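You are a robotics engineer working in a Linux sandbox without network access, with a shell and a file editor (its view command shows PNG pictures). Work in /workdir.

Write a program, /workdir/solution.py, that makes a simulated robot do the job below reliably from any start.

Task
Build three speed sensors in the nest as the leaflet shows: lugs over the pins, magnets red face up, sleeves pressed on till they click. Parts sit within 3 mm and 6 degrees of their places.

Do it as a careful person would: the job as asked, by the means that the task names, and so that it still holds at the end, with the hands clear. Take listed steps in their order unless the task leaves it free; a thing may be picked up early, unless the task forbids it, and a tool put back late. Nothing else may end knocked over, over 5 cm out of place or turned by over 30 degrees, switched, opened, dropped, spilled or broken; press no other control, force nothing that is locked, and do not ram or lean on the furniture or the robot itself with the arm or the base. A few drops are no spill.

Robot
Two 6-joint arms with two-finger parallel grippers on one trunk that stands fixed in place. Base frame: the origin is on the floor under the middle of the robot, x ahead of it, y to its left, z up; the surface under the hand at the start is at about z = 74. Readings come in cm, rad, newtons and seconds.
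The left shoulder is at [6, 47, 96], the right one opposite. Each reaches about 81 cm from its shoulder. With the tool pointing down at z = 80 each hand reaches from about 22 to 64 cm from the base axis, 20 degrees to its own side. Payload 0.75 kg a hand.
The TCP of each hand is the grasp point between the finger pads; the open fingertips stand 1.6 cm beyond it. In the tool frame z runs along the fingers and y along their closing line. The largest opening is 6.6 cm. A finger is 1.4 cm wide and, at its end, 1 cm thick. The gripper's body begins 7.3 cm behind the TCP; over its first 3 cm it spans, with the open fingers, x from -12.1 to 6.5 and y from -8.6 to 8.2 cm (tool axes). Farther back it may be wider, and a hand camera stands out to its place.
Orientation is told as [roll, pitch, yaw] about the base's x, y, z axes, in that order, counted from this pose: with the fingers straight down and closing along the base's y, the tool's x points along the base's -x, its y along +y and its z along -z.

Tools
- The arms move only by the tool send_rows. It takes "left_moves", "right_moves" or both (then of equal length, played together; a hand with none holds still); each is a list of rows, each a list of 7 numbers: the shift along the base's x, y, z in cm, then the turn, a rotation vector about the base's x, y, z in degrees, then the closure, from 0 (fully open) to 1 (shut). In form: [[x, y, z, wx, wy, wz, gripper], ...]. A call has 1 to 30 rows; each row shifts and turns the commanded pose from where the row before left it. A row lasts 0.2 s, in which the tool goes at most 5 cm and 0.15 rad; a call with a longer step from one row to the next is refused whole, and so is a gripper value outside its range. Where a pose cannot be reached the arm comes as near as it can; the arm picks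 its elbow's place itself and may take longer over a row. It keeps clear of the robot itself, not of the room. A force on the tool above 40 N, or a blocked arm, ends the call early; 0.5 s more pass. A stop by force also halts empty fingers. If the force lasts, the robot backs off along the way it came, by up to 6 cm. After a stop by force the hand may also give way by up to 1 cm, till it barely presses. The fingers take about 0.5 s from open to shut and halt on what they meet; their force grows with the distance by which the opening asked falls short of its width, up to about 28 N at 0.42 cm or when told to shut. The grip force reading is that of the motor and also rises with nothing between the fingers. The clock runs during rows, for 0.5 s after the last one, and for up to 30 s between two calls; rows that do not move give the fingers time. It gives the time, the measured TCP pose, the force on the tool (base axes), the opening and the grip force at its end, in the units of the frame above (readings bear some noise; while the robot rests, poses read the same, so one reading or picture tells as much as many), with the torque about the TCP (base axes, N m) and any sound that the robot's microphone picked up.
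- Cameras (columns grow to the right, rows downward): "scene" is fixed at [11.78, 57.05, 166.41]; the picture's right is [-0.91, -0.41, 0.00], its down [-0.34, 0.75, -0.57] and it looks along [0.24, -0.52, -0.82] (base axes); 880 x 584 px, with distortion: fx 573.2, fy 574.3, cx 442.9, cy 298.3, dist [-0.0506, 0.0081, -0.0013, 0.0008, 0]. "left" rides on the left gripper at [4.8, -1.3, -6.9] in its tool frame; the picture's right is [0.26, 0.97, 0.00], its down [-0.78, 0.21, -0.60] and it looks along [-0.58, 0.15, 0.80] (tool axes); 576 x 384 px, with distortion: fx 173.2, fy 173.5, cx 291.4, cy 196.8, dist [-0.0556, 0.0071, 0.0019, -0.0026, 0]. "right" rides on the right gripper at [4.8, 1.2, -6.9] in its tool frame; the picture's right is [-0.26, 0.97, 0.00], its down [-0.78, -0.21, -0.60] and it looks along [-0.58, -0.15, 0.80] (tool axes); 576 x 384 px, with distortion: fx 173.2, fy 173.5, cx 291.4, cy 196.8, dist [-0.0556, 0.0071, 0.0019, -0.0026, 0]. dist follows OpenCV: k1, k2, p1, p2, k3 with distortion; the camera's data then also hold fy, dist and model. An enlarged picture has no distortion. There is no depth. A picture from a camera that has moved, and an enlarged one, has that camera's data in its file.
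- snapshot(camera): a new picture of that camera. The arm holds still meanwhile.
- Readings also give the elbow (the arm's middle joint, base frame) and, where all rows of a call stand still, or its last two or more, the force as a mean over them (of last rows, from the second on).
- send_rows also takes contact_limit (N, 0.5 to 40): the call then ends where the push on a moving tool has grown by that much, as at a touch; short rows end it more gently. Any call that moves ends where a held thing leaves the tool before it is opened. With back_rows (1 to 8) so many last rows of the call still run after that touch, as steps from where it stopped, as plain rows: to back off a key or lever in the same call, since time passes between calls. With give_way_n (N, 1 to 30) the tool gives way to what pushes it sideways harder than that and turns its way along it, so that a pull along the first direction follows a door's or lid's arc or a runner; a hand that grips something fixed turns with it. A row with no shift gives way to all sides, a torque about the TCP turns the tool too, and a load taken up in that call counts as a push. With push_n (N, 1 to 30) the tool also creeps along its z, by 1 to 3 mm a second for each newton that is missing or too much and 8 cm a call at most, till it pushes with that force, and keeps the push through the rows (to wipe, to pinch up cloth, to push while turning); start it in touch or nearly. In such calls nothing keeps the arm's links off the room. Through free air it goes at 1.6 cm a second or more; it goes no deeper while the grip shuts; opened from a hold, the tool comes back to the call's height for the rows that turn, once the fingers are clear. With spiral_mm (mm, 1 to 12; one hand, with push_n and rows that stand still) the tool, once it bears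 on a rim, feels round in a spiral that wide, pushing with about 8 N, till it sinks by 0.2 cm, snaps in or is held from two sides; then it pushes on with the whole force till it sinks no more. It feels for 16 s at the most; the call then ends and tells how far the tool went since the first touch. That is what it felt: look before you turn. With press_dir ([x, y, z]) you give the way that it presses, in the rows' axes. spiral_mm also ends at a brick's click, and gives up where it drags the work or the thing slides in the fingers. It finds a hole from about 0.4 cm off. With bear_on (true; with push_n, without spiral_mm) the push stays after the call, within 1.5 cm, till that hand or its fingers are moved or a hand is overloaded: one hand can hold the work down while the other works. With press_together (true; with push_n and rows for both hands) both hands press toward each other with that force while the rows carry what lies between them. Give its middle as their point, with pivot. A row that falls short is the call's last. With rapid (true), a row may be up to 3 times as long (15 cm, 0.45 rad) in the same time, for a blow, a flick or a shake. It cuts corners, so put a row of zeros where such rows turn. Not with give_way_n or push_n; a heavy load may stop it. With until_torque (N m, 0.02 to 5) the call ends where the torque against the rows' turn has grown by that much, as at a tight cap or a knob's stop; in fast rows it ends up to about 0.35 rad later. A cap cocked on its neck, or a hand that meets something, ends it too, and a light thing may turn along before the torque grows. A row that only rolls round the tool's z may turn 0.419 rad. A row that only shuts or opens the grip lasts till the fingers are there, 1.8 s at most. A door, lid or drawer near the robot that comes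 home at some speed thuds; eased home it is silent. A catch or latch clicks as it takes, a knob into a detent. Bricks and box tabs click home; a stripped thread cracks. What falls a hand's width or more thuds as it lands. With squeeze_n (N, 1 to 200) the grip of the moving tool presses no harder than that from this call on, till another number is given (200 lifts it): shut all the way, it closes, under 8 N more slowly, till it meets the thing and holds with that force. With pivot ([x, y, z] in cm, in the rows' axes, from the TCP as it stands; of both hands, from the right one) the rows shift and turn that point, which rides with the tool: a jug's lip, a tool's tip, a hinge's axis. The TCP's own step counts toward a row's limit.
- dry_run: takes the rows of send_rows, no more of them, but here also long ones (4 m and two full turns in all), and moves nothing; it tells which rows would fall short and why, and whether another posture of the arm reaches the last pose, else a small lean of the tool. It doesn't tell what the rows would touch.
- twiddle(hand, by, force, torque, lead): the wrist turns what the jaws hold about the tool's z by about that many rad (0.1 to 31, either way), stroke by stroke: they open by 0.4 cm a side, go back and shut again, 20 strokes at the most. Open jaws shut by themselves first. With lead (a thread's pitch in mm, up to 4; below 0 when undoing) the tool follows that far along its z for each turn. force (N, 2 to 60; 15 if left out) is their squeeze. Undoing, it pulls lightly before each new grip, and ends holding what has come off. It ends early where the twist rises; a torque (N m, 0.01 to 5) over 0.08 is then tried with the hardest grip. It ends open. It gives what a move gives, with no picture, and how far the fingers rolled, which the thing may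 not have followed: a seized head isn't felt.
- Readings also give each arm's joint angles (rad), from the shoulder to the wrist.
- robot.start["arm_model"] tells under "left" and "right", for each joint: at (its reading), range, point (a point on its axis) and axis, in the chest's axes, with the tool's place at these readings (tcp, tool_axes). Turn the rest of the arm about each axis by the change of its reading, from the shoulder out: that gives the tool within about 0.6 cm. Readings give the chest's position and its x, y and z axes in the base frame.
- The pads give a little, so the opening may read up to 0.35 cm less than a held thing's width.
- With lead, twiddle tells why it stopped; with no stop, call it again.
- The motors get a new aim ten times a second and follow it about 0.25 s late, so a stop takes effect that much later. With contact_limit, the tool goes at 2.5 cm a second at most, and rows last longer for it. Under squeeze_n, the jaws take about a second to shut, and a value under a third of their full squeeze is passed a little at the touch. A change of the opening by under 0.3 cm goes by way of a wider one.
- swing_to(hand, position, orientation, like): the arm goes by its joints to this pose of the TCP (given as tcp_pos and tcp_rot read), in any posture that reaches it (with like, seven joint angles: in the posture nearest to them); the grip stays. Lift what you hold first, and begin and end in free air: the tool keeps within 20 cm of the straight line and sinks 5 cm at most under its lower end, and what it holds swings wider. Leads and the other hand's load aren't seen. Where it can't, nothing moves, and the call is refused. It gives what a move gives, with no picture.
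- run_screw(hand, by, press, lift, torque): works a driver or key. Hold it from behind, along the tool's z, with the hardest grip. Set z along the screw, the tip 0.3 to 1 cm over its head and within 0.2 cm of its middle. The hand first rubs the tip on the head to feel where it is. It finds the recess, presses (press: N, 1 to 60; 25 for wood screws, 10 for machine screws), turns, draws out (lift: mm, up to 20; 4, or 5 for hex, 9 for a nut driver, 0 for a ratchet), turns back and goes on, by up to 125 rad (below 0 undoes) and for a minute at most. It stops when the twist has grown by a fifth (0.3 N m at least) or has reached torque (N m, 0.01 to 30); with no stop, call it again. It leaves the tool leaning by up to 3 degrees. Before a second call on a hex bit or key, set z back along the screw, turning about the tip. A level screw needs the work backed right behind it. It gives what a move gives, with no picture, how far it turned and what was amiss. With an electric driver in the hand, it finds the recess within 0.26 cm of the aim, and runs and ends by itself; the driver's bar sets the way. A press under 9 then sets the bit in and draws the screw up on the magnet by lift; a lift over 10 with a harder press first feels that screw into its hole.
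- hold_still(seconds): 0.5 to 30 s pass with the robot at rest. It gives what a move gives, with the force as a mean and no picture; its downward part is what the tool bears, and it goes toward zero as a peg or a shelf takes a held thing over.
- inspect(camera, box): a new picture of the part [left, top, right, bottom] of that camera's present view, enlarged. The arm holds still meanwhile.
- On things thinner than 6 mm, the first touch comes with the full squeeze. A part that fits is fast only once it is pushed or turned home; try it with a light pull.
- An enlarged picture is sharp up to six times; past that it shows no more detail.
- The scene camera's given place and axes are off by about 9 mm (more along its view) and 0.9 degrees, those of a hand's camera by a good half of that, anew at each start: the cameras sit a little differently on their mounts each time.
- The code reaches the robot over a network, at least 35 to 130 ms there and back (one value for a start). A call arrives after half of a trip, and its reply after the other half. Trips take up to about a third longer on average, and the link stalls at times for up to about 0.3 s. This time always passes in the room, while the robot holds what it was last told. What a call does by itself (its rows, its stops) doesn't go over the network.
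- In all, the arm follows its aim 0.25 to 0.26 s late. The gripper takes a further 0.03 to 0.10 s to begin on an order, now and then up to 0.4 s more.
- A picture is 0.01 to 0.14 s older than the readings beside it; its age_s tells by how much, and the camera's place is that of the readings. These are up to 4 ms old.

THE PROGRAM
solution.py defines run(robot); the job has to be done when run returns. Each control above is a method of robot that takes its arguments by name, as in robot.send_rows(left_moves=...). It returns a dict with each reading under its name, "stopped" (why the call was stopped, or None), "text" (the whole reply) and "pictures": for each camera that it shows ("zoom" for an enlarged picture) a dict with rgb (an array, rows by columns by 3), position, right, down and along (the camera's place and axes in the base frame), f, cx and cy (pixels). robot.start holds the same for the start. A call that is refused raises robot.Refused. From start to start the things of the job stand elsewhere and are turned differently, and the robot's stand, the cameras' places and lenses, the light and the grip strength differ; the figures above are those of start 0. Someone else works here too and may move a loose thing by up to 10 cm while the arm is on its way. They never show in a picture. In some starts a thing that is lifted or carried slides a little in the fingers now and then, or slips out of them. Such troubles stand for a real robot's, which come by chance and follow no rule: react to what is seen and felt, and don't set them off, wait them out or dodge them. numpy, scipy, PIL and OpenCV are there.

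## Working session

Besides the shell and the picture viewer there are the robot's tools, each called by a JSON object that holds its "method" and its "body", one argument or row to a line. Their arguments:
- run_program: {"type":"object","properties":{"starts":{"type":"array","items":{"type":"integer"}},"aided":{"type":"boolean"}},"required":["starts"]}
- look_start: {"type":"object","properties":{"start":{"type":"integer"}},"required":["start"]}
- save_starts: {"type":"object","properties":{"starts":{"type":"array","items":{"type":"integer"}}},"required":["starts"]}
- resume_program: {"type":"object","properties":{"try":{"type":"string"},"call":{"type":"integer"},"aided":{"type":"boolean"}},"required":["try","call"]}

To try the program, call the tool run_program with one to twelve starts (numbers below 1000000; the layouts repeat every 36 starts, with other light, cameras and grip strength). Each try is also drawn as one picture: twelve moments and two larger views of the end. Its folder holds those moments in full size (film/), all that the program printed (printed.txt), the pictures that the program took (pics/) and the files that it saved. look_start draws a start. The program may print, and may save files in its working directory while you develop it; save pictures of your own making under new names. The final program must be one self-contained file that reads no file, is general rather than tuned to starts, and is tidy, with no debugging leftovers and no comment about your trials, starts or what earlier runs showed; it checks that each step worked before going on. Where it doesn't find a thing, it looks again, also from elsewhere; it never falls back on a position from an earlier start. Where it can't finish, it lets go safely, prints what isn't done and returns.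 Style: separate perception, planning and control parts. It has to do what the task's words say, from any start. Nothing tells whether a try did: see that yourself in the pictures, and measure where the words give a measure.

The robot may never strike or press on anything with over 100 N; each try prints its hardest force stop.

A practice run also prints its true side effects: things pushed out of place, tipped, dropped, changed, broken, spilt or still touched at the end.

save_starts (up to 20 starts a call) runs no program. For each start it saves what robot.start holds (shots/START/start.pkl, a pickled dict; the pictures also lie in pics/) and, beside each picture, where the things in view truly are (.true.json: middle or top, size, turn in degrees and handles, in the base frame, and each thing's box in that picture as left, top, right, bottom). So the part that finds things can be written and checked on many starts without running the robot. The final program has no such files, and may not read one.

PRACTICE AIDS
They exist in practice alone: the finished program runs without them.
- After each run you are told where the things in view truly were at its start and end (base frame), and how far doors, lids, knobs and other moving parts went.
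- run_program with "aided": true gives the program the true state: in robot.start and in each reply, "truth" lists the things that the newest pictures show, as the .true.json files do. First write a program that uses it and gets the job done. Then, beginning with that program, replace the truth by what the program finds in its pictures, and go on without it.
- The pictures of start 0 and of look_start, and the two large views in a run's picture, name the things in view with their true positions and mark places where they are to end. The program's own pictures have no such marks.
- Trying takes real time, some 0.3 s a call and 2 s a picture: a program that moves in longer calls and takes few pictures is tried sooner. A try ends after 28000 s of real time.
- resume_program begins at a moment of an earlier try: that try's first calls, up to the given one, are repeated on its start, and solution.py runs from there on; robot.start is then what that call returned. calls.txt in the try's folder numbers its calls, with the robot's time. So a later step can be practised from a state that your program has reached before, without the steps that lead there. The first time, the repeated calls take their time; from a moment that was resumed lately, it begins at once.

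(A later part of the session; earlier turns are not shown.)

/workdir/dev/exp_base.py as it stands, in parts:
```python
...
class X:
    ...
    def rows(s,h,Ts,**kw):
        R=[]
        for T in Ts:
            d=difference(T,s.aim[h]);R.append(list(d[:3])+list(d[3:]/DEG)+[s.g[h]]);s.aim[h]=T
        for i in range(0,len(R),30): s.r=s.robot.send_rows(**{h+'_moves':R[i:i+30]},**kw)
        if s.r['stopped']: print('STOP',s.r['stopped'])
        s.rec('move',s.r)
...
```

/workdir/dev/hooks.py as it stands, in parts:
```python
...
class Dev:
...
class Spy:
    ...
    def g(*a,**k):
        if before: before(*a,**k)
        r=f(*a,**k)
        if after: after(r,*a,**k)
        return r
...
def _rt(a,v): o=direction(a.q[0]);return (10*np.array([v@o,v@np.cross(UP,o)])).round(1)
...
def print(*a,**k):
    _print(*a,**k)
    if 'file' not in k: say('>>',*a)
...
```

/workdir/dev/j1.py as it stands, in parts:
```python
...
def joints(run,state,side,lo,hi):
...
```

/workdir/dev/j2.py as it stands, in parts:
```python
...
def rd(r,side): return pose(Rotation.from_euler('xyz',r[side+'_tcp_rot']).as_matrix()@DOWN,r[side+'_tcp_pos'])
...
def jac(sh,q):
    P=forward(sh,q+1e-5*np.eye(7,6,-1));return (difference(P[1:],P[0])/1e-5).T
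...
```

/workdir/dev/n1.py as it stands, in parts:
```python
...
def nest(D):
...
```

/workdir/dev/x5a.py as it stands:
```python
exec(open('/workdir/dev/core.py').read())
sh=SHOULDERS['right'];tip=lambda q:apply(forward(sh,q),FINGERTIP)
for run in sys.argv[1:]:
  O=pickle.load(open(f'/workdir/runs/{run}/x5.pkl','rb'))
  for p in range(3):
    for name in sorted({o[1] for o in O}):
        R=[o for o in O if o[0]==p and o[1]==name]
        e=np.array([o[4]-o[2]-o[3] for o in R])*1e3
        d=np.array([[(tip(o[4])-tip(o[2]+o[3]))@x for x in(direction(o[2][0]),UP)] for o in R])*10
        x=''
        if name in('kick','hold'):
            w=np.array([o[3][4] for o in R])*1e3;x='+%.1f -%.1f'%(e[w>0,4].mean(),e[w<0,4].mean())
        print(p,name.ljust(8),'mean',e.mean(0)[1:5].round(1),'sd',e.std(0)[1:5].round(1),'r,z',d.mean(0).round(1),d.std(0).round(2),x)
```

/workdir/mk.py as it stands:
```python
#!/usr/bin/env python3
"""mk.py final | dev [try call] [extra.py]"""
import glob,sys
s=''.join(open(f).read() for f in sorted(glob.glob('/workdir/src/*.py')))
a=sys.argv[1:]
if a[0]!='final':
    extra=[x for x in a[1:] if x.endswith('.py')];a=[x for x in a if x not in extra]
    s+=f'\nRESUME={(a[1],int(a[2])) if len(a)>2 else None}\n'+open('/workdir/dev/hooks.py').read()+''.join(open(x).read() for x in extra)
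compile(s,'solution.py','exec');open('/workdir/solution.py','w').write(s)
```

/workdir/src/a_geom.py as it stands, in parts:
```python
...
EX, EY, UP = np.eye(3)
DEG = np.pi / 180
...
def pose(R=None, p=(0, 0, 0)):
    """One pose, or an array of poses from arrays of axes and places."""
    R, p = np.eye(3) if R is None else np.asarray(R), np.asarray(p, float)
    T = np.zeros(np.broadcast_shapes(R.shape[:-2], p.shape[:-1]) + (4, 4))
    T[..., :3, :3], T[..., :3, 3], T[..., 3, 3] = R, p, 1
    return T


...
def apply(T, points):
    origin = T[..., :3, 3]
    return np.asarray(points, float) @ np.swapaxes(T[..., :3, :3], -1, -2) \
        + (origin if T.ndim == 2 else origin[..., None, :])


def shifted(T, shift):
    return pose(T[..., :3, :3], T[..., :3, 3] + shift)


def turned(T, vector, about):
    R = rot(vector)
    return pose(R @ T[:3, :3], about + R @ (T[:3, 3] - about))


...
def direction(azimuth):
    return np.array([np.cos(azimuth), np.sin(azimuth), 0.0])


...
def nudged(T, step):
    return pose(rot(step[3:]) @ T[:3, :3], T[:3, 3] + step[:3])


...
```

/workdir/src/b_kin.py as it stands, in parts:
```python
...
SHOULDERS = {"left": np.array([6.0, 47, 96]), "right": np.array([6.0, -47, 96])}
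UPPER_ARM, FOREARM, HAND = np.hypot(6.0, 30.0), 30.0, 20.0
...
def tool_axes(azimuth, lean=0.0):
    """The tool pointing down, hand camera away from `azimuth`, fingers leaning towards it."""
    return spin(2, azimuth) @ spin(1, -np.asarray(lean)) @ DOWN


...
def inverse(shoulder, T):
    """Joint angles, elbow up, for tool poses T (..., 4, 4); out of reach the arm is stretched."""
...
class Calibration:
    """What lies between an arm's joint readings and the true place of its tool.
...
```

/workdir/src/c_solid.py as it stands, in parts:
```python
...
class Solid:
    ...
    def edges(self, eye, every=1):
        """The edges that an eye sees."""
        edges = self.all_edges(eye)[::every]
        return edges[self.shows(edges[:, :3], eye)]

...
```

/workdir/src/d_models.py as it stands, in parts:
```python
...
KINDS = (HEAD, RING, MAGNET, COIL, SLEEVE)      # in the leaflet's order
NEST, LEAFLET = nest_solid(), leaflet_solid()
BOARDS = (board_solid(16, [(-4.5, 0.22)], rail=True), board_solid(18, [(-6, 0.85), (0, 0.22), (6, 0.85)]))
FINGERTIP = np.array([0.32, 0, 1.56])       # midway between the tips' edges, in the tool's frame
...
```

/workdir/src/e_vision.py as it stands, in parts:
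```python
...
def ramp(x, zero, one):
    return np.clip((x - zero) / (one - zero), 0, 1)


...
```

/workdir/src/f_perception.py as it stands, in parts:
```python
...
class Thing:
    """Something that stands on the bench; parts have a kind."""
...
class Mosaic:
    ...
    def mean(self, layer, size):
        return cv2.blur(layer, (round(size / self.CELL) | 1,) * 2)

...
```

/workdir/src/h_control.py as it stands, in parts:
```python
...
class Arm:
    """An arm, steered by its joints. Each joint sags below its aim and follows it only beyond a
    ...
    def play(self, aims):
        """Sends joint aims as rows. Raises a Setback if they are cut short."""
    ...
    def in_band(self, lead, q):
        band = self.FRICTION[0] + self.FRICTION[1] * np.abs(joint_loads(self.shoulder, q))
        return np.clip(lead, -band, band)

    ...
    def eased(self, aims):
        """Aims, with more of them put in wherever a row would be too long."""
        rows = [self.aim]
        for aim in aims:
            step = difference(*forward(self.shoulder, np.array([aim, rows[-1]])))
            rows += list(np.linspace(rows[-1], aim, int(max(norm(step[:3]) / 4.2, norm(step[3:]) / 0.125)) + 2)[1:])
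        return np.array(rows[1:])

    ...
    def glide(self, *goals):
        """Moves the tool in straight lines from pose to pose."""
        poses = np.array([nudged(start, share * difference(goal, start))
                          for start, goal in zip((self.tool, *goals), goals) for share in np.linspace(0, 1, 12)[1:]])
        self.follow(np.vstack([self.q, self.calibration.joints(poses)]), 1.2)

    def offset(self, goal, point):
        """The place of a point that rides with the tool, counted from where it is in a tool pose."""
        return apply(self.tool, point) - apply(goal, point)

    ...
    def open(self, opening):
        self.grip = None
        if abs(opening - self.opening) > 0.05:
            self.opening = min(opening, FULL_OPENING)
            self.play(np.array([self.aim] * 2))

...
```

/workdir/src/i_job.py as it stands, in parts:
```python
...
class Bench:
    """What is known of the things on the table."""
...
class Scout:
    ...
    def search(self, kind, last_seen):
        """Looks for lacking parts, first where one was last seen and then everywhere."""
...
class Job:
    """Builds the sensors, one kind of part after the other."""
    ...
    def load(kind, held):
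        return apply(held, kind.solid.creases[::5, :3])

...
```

{"method": "run_program", "body": {
  "starts": [0,12]
}}

```text
start 0: the program ran to its end; ended at 325 s after 192 calls; force stops 0; side effects: none; picture: runs/020_start0/film.png
truly, at the start (base frame, cm): sensor head middle [56.1, 39.6, 77.2], turned 117.0 degrees; seal ring middle [57.5, -6.5, 74.4], turned -167.0 degrees; ring magnet middle [47.3, 41.6, 74.4], turned -155.0 degrees; copper coil middle [27.1, -39.4, 74.8], turned 85.0 degrees; sensor head middle [55.7, 15.2, 77.2], turned 30.0 degrees; seal ring middle [30.2, -13.0, 74.4], turned -173.0 degrees; ring magnet middle [48.5, -5.2, 74.4], turned 179.0 degrees; copper coil middle [52.8, 7.5, 74.8], turned -8.0 degrees; sensor head middle [27.9, 39.0, 77.2], turned 88.0 degrees; seal ring middle [29.7, -1.5, 74.4], turned 157.0 degrees; ring magnet middle [32.6, 27.5, 75.2], turned 139.0 degrees; copper coil middle [55.1, -1.3, 74.8], turned -89.0 degrees; sensor sleeve middle [26.8, -22.1, 75.8], turned 98.0 degrees; sensor sleeve middle [37.8, -12.9, 75.8], turned -88.0 degrees; sensor sleeve middle [50.0, -9.7, 75.8], turned -36.0 degrees; coil kit board middle [39.5, -25.5, 74.6], turned -90.0 degrees
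truly, at the end (base frame, cm): sensor head middle [56.1, 39.6, 77.2], turned 117.0 degrees; seal ring middle [57.5, -6.5, 74.4], turned -167.0 degrees; ring magnet middle [47.3, 41.6, 74.4], turned -155.0 degrees; copper coil middle [27.1, -39.4, 74.8], turned 85.0 degrees; sensor head middle [55.7, 15.2, 77.2], turned 30.0 degrees; seal ring middle [30.2, -13.0, 74.4], turned -173.0 degrees; ring magnet middle [48.5, -5.2, 74.4], turned 179.0 degrees; copper coil middle [52.8, 7.5, 74.8], turned -8.0 degrees; sensor head middle [27.9, 39.0, 77.2], turned 88.0 degrees; seal ring middle [29.7, -1.5, 74.4], turned 157.0 degrees; ring magnet middle [32.6, 27.5, 75.2], turned 139.0 degrees; copper coil middle [55.1, -1.3, 74.8], turned -89.0 degrees; sensor sleeve middle [26.8, -22.1, 75.8], turned 98.0 degrees; sensor sleeve middle [37.8, -12.9, 75.8], turned -88.0 degrees; sensor sleeve middle [50.0, -9.7, 75.8], turned -36.0 degrees; coil kit board middle [39.5, -25.5, 74.6], turned -90.0 degrees

start 12: the program ran to its end; ended at 315 s after 192 calls; force stops 0; side effects: none; picture: runs/020_start12/film.png
truly, at the start (base frame, cm): sensor head middle [41.6, 39.7, 77.2], turned 176.0 degrees; seal ring middle [32.6, -33.4, 74.4], turned -123.0 degrees; ring magnet middle [34.4, 5.7, 74.4], turned 119.0 degrees; copper coil middle [46.7, -36.7, 75.6], turned 119.0 degrees; sensor head middle [57.4, 2.5, 77.2], turned 56.0 degrees; seal ring middle [36.8, -45.7, 74.4], turned 74.0 degrees; ring magnet middle [33.6, -5.7, 74.4], turned 114.0 degrees; copper coil middle [53.6, -45.1, 74.8], turned -132.0 degrees; sensor head middle [34.1, 31.5, 77.2], turned -163.0 degrees; seal ring middle [55.4, -11.1, 74.4], turned -18.0 degrees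; ring magnet middle [60.3, 35.1, 74.4], turned -72.0 degrees; copper coil middle [31.9, -23.9, 74.8], turned -64.0 degrees; sensor sleeve middle [66.2, -33.0, 75.8], turned 126.0 degrees; sensor sleeve middle [35.4, -15.3, 75.8], turned -147.0 degrees; sensor sleeve middle [57.4, -22.2, 75.8], turned 91.0 degrees; head kit board middle [44.5, 24.5, 75.2], turned -90.0 degrees
truly, at the end (base frame, cm): sensor head middle [41.6, 39.7, 77.2], turned 176.0 degrees; seal ring middle [32.6, -33.4, 74.4], turned -123.0 degrees; ring magnet middle [34.4, 5.7, 74.4], turned 119.0 degrees; copper coil middle [46.7, -36.7, 75.6], turned 119.0 degrees; sensor head middle [57.4, 2.5, 77.2], turned 56.0 degrees; seal ring middle [36.8, -45.7, 74.4], turned 74.0 degrees; ring magnet middle [33.6, -5.7, 74.4], turned 114.0 degrees; copper coil middle [53.6, -45.1, 74.8], turned -132.0 degrees; sensor head middle [34.1, 31.5, 77.2], turned -163.0 degrees; seal ring middle [55.4, -11.1, 74.4], turned -18.0 degrees; copper coil middle [31.9, -23.9, 74.8], turned -64.0 degrees; sensor sleeve middle [66.2, -33.0, 75.8], turned 126.0 degrees; sensor sleeve middle [35.4, -15.3, 75.8], turned -147.0 degrees; sensor sleeve middle [57.4, -22.2, 75.8], turned 91.0 degrees; head kit board middle [44.5, 24.5, 75.2], turned -90.0 degrees; leaflet middle [75.0, -2.8, 87.3], turned -85.0 degrees
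```

```bash
cd /workdir && python3 dev/x5a.py 020_start0 020_start12
```

```text
0 hold     mean [-0.6 -2.6 -0.2  3.2] sd [1.7 6.8 1.2 6.4] r,z [-0.1  1.1] [0.55 1.4 ] +3.8 -2.8
0 kick     mean [-1.1 -0.8  0.1  0.7] sd [1.9 6.6 0.6 6.1] r,z [0.1 0.9] [0.7  1.49] +1.5 -0.2
0 shoulder mean [-5.2  0.3 -0.1  0.4] sd [1.4 5.  1.6 4.6] r,z [0.3 2.9] [0.42 1.4 ] 
0 slack    mean [-0.3 -2.8 -0.2  4.1] sd [0.9 3.3 1.  2.3] r,z [-0.2  1. ] [0.32 0.64] 
1 hold     mean [ 0.4 -0.  -0.2  2.5] sd [0.7 0.8 0.9 2.2] r,z [-0.5 -0.1] [0.55 0.21] +2.2 -2.8
1 kick     mean [ 0.7 -0.4 -0.1  2.8] sd [1.3 0.9 0.9 2.4] r,z [-0.5 -0.1] [0.49 0.31] +3.1 -2.6
1 shoulder mean [-0.8 -0.4 -0.2  1. ] sd [2.7 0.9 1.  2.2] r,z [0.  0.4] [0.48 0.96] 
1 slack    mean [1.8 0.7 0.5 1.1] sd [1.1 0.7 1.2 1.4] r,z [-0.7 -0.8] [0.29 0.41] 
2 hold     mean [ 1.4 -0.4  0.   1. ] sd [1.7 3.  2.2 4.2] r,z [-0.2 -0.7] [0.49 1.2 ] +3.0 --0.9
2 kick     mean [ 0.2 -0.4  0.1  1. ] sd [0.9 1.6 1.7 3. ] r,z [-0.1 -0. ] [0.61 0.34] +0.6 -1.2
2 shoulder mean [-1.6 -1.1  0.3  1.1] sd [3.9 2.3 1.6 3.6] r,z [0.2 1.2] [0.71 1.85] 
2 slack    mean [ 2.5 -0.1  0.6  1.9] sd [1.7 2.9 1.2 2.2] r,z [-0.6 -1.5] [0.55 0.57] 
0 hold     mean [-0.9  0.3 -0.9 -0.2] sd [1.6 7.3 1.2 6.2] r,z [0.1 0.5] [0.48 1.85] +3.2 --2.6
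0 kick     mean [ 0.1 -6.9  0.6  5.8] sd [2.3 8.4 1.3 5.9] r,z [0.2 2. ] [1.   2.47] +5.8 -5.8
0 shoulder mean [-4.9 -2.7 -0.5  2.1] sd [1.4 5.5 0.9 4.9] r,z [0.5 3.6] [0.54 1.53] 
0 slack    mean [ 0.1 -4.2 -0.2  4.3] sd [1.6 5.5 0.4 5.1] r,z [-0.   1.2] [0.12 1.46] 
1 hold     mean [ 0.5 -0.3 -0.8 -1.1] sd [0.8 0.8 2.  3.1] r,z [ 0.3 -0.1] [0.61 0.16] +-0.6 --1.9
1 kick     mean [ 0.2 -0.   0.2  0.9] sd [1.1 1.1 1.3 2.2] r,z [-0.2 -0.1] [0.54 0.25] +2.0 --0.1
1 shoulder mean [-1.8 -0.4 -0.1  1.3] sd [2.9 1.  0.8 2.9] r,z [0.1 0.7] [0.57 0.95] 
1 slack    mean [ 2.2 -0.1 -0.4  0.2] sd [1.6 0.7 0.5 1.1] r,z [-0.2 -0.8] [0.38 0.62] 
2 hold     mean [ 0.5  1.2 -0.2 -0.6] sd [1.6 4.4 0.9 4.4] r,z [-0.2 -0.7] [0.54 0.71] +-0.4 --0.8
2 kick     mean [ 0.8  0.1  0.3 -0.9] sd [1.6 4.9 1.8 5.6] r,z [ 0.1 -0.5] [0.78 0.79] +-4.3 -1.5
2 shoulder mean [-2.9  2.2  1.  -1.9] sd [2.3 3.3 1.4 2.9] r,z [0.1 0.9] [0.54 1.62] 
2 slack    mean [ 2.8 -0.1 -0.6  0.2] sd [2.5 3.  0.7 3. ] r,z [-0.2 -1.6] [0.3  0.64] 
```

```bash
cd /workdir && cat > dev/j10.py <<'E'
exec(open('/workdir/dev/j2.py').read().split("if __name__")[0])
K=Arm.STIFFNESS/100
def data(run):
    S=pickle.load(open(f'/workdir/runs/{run}/log.pkl','rb'))[2];last=None;out=[]
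    for n,kw,r in S:
        side='left' if 'left_moves' in kw else 'right';rows=np.array(kw[side+'_moves']);sh=SHOULDERS[side]
        if last and len(rows)==2 and np.abs(rows[:,:3]).sum()<2 and rows[:,2].sum()<-.1 and max(r[side+'_wrist_force'][2],last[side+'_wrist_force'][2])<6.5:
            T0=rd(last,side);q0=inverse(sh,T0);q1=inverse(sh,rd(r,side));C=T0
            for row in rows: C=nudged(C,np.r_[row[:3],row[3:6]*DEG])
            tau=lambda r,q:jac(sh,q).T@np.r_[np.array(r[side+'_wrist_force'])/100,r[side+'_moment']]
            out.append(dict(n=n,q=q0,da=inverse(sh,C)-q0,dq=q1-q0,t0=tau(last,q0),t1=tau(r,q1),J=jac(sh,q0)))
        last=r
    return out
if __name__=='__main__':
  D=sum([data('018_start%d'%s) for s in(0,2,5,6,12,15)],[]);g=lambda k:np.array([d[k] for d in D])
  q,da,dq,dt=g('q'),g('da')*1e3,g('dq')*1e3,g('t1')-g('t0')
  for lo,hi in((.5,1.1),(1.1,1.5),(1.5,3)):
    m=(q[:,2]>lo)&(q[:,2]<hi);print(lo,hi,m.sum(),'sd(dq-da)',(dq-da)[m].std(0).round(1),'sd(dtau/K)',(dt/K*1e3)[m].std(0).round(1))
    e=(dq-da-dt/K*1e3)[m];print('   aim noise',e.std(0).round(1),'slope',[round(np.polyfit((dq-da)[m,j],dt[m,j]*1e3,1)[0]) for j in range(6)])
    c=np.einsum('nij,nj->ni',g('J')[m],e)/1e3;o=np.c_[np.cos(q[m,0]),np.sin(q[m,0])]
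    print('   cart r,t,z mm',np.round([10*(c[:,:2]*o).sum(1).std(),10*(c[:,1]*o[:,0]-c[:,0]*o[:,1]).std(),10*c[:,2].std()],2),'turn mrad',(c[:,3:].std(0)*1e3).round(1),'corr',np.corrcoef(e[:,[1,2,4]].T)[[0,0,1],[1,2,2]].round(2))
E
python3 dev/j10.py
```

```text
0.5 1.1 775 sd(dq-da) [1.3 2.9 4.  3.  5.1 3.8] sd(dtau/K) [13.3  5.1  9.3 17.4 35.9  4.1]
   aim noise [13.2  4.6 10.1 17.3 33.7  5.4] slope [70, 213, 0, 6, 128, 1]
   cart r,t,z mm [9.99 9.82 7.49] turn mrad [33.5 34.  22. ] corr [0.59 0.82 0.88]
1.1 1.5 170 sd(dq-da) [1.4 2.2 2.8 2.  4.7 2.9] sd(dtau/K) [ 9.4  3.8  7.8 13.1 26.8  3.6]
   aim noise [ 9.3  3.5  8.  13.2 24.5  4. ] slope [55, 203, 59, 0, 121, 3]
   cart r,t,z mm [7.86 6.43 4.84] turn mrad [22.4 28.3 12.9] corr [0.61 0.77 0.89]
1.5 3 151 sd(dq-da) [1.6 2.5 2.3 3.4 3.9 4.2] sd(dtau/K) [ 9.8  2.5  5.7 15.3 16.1  4.5]
   aim noise [ 9.6  2.5  5.1 14.9 14.2  6.2] slope [66, 125, 253, 10, 85, 0]
   cart r,t,z mm [5.22 5.25 1.89] turn mrad [14.1 16.2 15.8] corr [0.39 0.56 0.79]
```

```bash
cd /workdir && cat > dev/x6.py <<'E'

def sink2(self,drop,miss,point,V):
    tool,waist,place=self.tool,self.q[0],apply(self.tool,point)
    outward,side=direction(waist),direction(waist+np.pi/2)
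    wrist=apply(tool,-HAND*UP);gain=0.45+0.4*ramp(abs(miss@outward),0.08,0.2) if V==0 else .55
    goal=turned(tool,gain*(miss@outward)/(wrist-place)[2]*side,wrist)
    q0=self.calibration.joints(tool);plain=self.calibration.joints(shifted(tool,-drop*UP))-q0
    way=self.calibration.joints(shifted(goal,((place-apply(goal,point))[2]-drop)*UP))-q0
    lead=self.lead
    if V in(1,3): way=np.where((way*plain<0)&(np.abs(plain)>.002),0,way)
    if V==0: self.lead=self.in_band(lead+8*way,self.q)
    if V==3: self.lead=np.where(way*lead<0,.6*self.in_band(lead+8*way,self.q)+.4*lead,lead)*(np.abs(way)>.0015)+lead*(np.abs(way)<=.0015)
    aims=self.aim+self.lead-lead+np.outer([0.7,1],way)
    need=-(miss@side)/((place-self.shoulder)@outward)*(abs(miss@side)>0.03)
    aims[:,0]=waist+np.array([np.sign(need)*self.FRICTION[0,0]+1.6*need,need])
    self.play(self.eased(aims));self.aim[0]+=0.4*(self.q[0]-waist-need)
def run(robot):
    Dev.log=open('log.txt','w');out=[];rng=np.random.default_rng(int(robot.start['left_tcp_pos'][0]*100))
    arm=Arm(robot,'right');other=Arm(robot,'left')
    other.glide(pose(tool_axes(0.0),[31,30,102]))
    for k in range(16):
        place,az,lean=[([46,-8,85],.7,0),([38,-30,85],.7,0),([44,-2,85],-.3,.45),([44,-6,85],.9,.25)][k%4]
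        for V in rng.permutation(4):
            T=pose(tool_axes(az,lean),place+rng.normal(0,.1,3));tr=[]
            arm.glide(shifted(T,5*UP),shifted(T,2.25*UP))
            for j in range(5):
                o=arm.offset(T,FINGERTIP);tr.append(np.r_[_rt(arm,o),o[2]]);sink2(arm,.45,np.clip(o,-.3,.3),FINGERTIP,V)
            o=arm.offset(T,FINGERTIP);out.append((k%4,V,np.array(tr+[np.r_[_rt(arm,o),o[2]]])))
    pickle.dump(out,open('x6.pkl','wb'))
E
./mk.py dev dev/x6.py
cat > dev/x6a.py <<'E'
import pickle,glob,sys,numpy as np
np.set_printoptions(precision=2,suppress=True)
O=sum([pickle.load(open(f,'rb')) for f in glob.glob(f'/workdir/runs/{sys.argv[1]}_*/x6.pkl')],[])
rms=lambda a,ax=None:np.sqrt((a**2).mean(ax))
for V in sorted({o[1] for o in O}):
    A=np.array([o[2] for o in O if o[1]==V]);P=np.array([o[0] for o in O if o[1]==V])
    print(V,len(A),'r rms by step',rms(A[:,:,0],0),'late by posture',np.array([rms(A[P==p,3:,0]) for p in range(4)]),'mean',A[:,3:,0].mean().round(2),'t',rms(A[:,3:,1]).round(2),'dz',np.diff(A[:,:,2]).mean(0))
E
```

```text
(no output)
```

{"method": "run_program", "body": {
  "starts": [0,12,5]
}}

```text
start 0: the program ran to its end; ended at 573 s after 393 calls; force stops 0; side effects: none; picture: runs/021_start0/film.png
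truly, at the start (base frame, cm): sensor head middle [56.1, 39.6, 77.2], turned 117.0 degrees; seal ring middle [57.5, -6.5, 74.4], turned -167.0 degrees; ring magnet middle [47.3, 41.6, 74.4], turned -155.0 degrees; copper coil middle [27.1, -39.4, 74.8], turned 85.0 degrees; sensor head middle [55.7, 15.2, 77.2], turned 30.0 degrees; seal ring middle [30.2, -13.0, 74.4], turned -173.0 degrees; ring magnet middle [48.5, -5.2, 74.4], turned 179.0 degrees; copper coil middle [52.8, 7.5, 74.8], turned -8.0 degrees; sensor head middle [27.9, 39.0, 77.2], turned 88.0 degrees; seal ring middle [29.7, -1.5, 74.4], turned 157.0 degrees; ring magnet middle [32.6, 27.5, 75.2], turned 139.0 degrees; copper coil middle [55.1, -1.3, 74.8], turned -89.0 degrees; sensor sleeve middle [26.8, -22.1, 75.8], turned 98.0 degrees; sensor sleeve middle [37.8, -12.9, 75.8], turned -88.0 degrees; sensor sleeve middle [50.0, -9.7, 75.8], turned -36.0 degrees; coil kit board middle [39.5, -25.5, 74.6], turned -90.0 degrees
truly, at the end (base frame, cm): sensor head middle [56.1, 39.6, 77.2], turned 117.0 degrees; seal ring middle [57.5, -6.5, 74.4], turned -167.0 degrees; ring magnet middle [47.3, 41.6, 74.4], turned -155.0 degrees; copper coil middle [27.1, -39.4, 74.8], turned 85.0 degrees; sensor head middle [55.7, 15.2, 77.2], turned 30.0 degrees; seal ring middle [30.2, -13.0, 74.4], turned -173.0 degrees; ring magnet middle [48.5, -5.2, 74.4], turned 179.0 degrees; copper coil middle [52.8, 7.5, 74.8], turned -8.0 degrees; sensor head middle [27.9, 39.0, 77.2], turned 88.0 degrees; seal ring middle [29.7, -1.5, 74.4], turned 157.0 degrees; ring magnet middle [32.6, 27.5, 75.2], turned 139.0 degrees; copper coil middle [55.1, -1.3, 74.8], turned -89.0 degrees; sensor sleeve middle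 [26.8, -22.1, 75.8], turned 98.0 degrees; sensor sleeve middle [37.8, -12.9, 75.8], turned -88.0 degrees; sensor sleeve middle [50.0, -9.7, 75.8], turned -36.0 degrees; coil kit board middle [39.5, -25.5, 74.6], turned -90.0 degrees

start 12: the program ran to its end; ended at 552 s after 393 calls; force stops 0; side effects: none; picture: runs/021_start12/film.png
truly, at the start (base frame, cm): sensor head middle [41.6, 39.7, 77.2], turned 176.0 degrees; seal ring middle [32.6, -33.4, 74.4], turned -123.0 degrees; ring magnet middle [34.4, 5.7, 74.4], turned 119.0 degrees; copper coil middle [46.7, -36.7, 75.6], turned 119.0 degrees; sensor head middle [57.4, 2.5, 77.2], turned 56.0 degrees; seal ring middle [36.8, -45.7, 74.4], turned 74.0 degrees; ring magnet middle [33.6, -5.7, 74.4], turned 114.0 degrees; copper coil middle [53.6, -45.1, 74.8], turned -132.0 degrees; sensor head middle [34.1, 31.5, 77.2], turned -163.0 degrees; seal ring middle [55.4, -11.1, 74.4], turned -18.0 degrees; ring magnet middle [60.3, 35.1, 74.4], turned -72.0 degrees; copper coil middle [31.9, -23.9, 74.8], turned -64.0 degrees; sensor sleeve middle [66.2, -33.0, 75.8], turned 126.0 degrees; sensor sleeve middle [35.4, -15.3, 75.8], turned -147.0 degrees; sensor sleeve middle [57.4, -22.2, 75.8], turned 91.0 degrees; head kit board middle [44.5, 24.5, 75.2], turned -90.0 degrees
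truly, at the end (base frame, cm): sensor head middle [41.6, 39.7, 77.2], turned 176.0 degrees; seal ring middle [32.6, -33.4, 74.4], turned -123.0 degrees; ring magnet middle [34.4, 5.7, 74.4], turned 119.0 degrees; copper coil middle [46.7, -36.7, 75.6], turned 119.0 degrees; sensor head middle [57.4, 2.5, 77.2], turned 56.0 degrees; seal ring middle [36.8, -45.7, 74.4], turned 74.0 degrees; ring magnet middle [33.6, -5.7, 74.4], turned 114.0 degrees; copper coil middle [53.6, -45.1, 74.8], turned -132.0 degrees; sensor head middle [34.1, 31.5, 77.2], turned -163.0 degrees; seal ring middle [55.4, -11.1, 74.4], turned -18.0 degrees; ring magnet middle [60.3, 35.1, 74.4], turned -72.0 degrees; copper coil middle [31.9, -23.9, 74.8], turned -64.0 degrees; sensor sleeve middle [66.2, -33.0, 75.8], turned 126.0 degrees; sensor sleeve middle [35.4, -15.3, 75.8], turned -147.0 degrees; sensor sleeve middle [57.4, -22.2, 75.8], turned 91.0 degrees; coil kit board middle [44.5, -30.5, 74.6], turned -90.0 degrees

start 5: the program ran to its end; ended at 590 s after 393 calls; force stops 0; side effects: none; picture: runs/021_start5/film.png
truly, at the start (base frame, cm): sensor head middle [53.5, 15.0, 77.2], turned 35.0 degrees; seal ring middle [27.4, -31.7, 74.4], turned 115.0 degrees; ring magnet middle [38.8, 46.9, 74.4], turned -74.0 degrees; copper coil middle [50.4, -11.5, 74.8], turned 18.0 degrees; sensor head middle [53.6, -2.5, 77.2], turned 93.0 degrees; seal ring middle [57.3, 3.1, 74.4], turned 5.0 degrees; ring magnet middle [37.6, 20.2, 75.2], turned 96.0 degrees; copper coil middle [31.4, 8.1, 74.8], turned -52.0 degrees; sensor head middle [30.3, 42.9, 77.2], turned 5.0 degrees; seal ring middle [65.3, -15.9, 74.4], turned 26.0 degrees; ring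 magnet middle [63.6, 38.6, 74.4], turned -129.0 degrees; copper coil middle [57.9, -24.7, 74.8], turned -140.0 degrees; sensor sleeve middle [46.1, -40.5, 75.8], turned -108.0 degrees; sensor sleeve middle [27.3, -25.0, 75.8], turned -23.0 degrees; sensor sleeve middle [31.3, -7.2, 75.8], turned 34.0 degrees; coil kit board middle [39.5, -25.5, 74.6], turned -90.0 degrees
truly, at the end (base frame, cm): sensor head middle [53.5, 15.0, 77.2], turned 35.0 degrees; seal ring middle [27.4, -31.7, 74.4], turned 115.0 degrees; ring magnet middle [38.8, 46.9, 74.4], turned -74.0 degrees; copper coil middle [50.4, -11.5, 74.8], turned 18.0 degrees; sensor head middle [53.6, -2.5, 77.2], turned 93.0 degrees; seal ring middle [57.3, 3.1, 74.4], turned 5.0 degrees; ring magnet middle [37.6, 20.2, 75.2], turned 96.0 degrees; copper coil middle [31.4, 8.1, 74.8], turned -52.0 degrees; sensor head middle [30.3, 42.9, 77.2], turned 5.0 degrees; seal ring middle [65.3, -15.9, 74.4], turned 26.0 degrees; ring magnet middle [63.6, 38.6, 74.4], turned -129.0 degrees; copper coil middle [57.9, -24.7, 74.8], turned -140.0 degrees; sensor sleeve middle [46.1, -40.5, 75.8], turned -108.0 degrees; sensor sleeve middle [27.3, -25.0, 75.8], turned -23.0 degrees; sensor sleeve middle [31.3, -7.2, 75.8], turned 34.0 degrees; coil kit board middle [39.5, -25.5, 74.6], turned -90.0 degrees
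```

```bash
cd /workdir && python3 dev/x6a.py 021
```

```text
0 48 r rms by step [0.57 0.54 0.53 0.5  0.52 0.4 ] late by posture [0.47 0.49 0.49 0.46] mean -0.04 t 0.3 dz [-0.46 -0.44 -0.44 -0.43 -0.46]
1 48 r rms by step [0.65 0.7  0.48 0.45 0.46 0.42] late by posture [0.49 0.38 0.47 0.43] mean -0.05 t 0.36 dz [-0.48 -0.42 -0.44 -0.45 -0.46]
2 48 r rms by step [0.65 0.67 0.48 0.47 0.35 0.54] late by posture [0.46 0.34 0.51 0.51] mean -0.01 t 0.31 dz [-0.48 -0.44 -0.44 -0.44 -0.45]
3 48 r rms by step [0.68 0.54 0.55 0.5  0.43 0.47] late by posture [0.44 0.38 0.54 0.51] mean -0.01 t 0.36 dz [-0.46 -0.45 -0.45 -0.45 -0.44]
```

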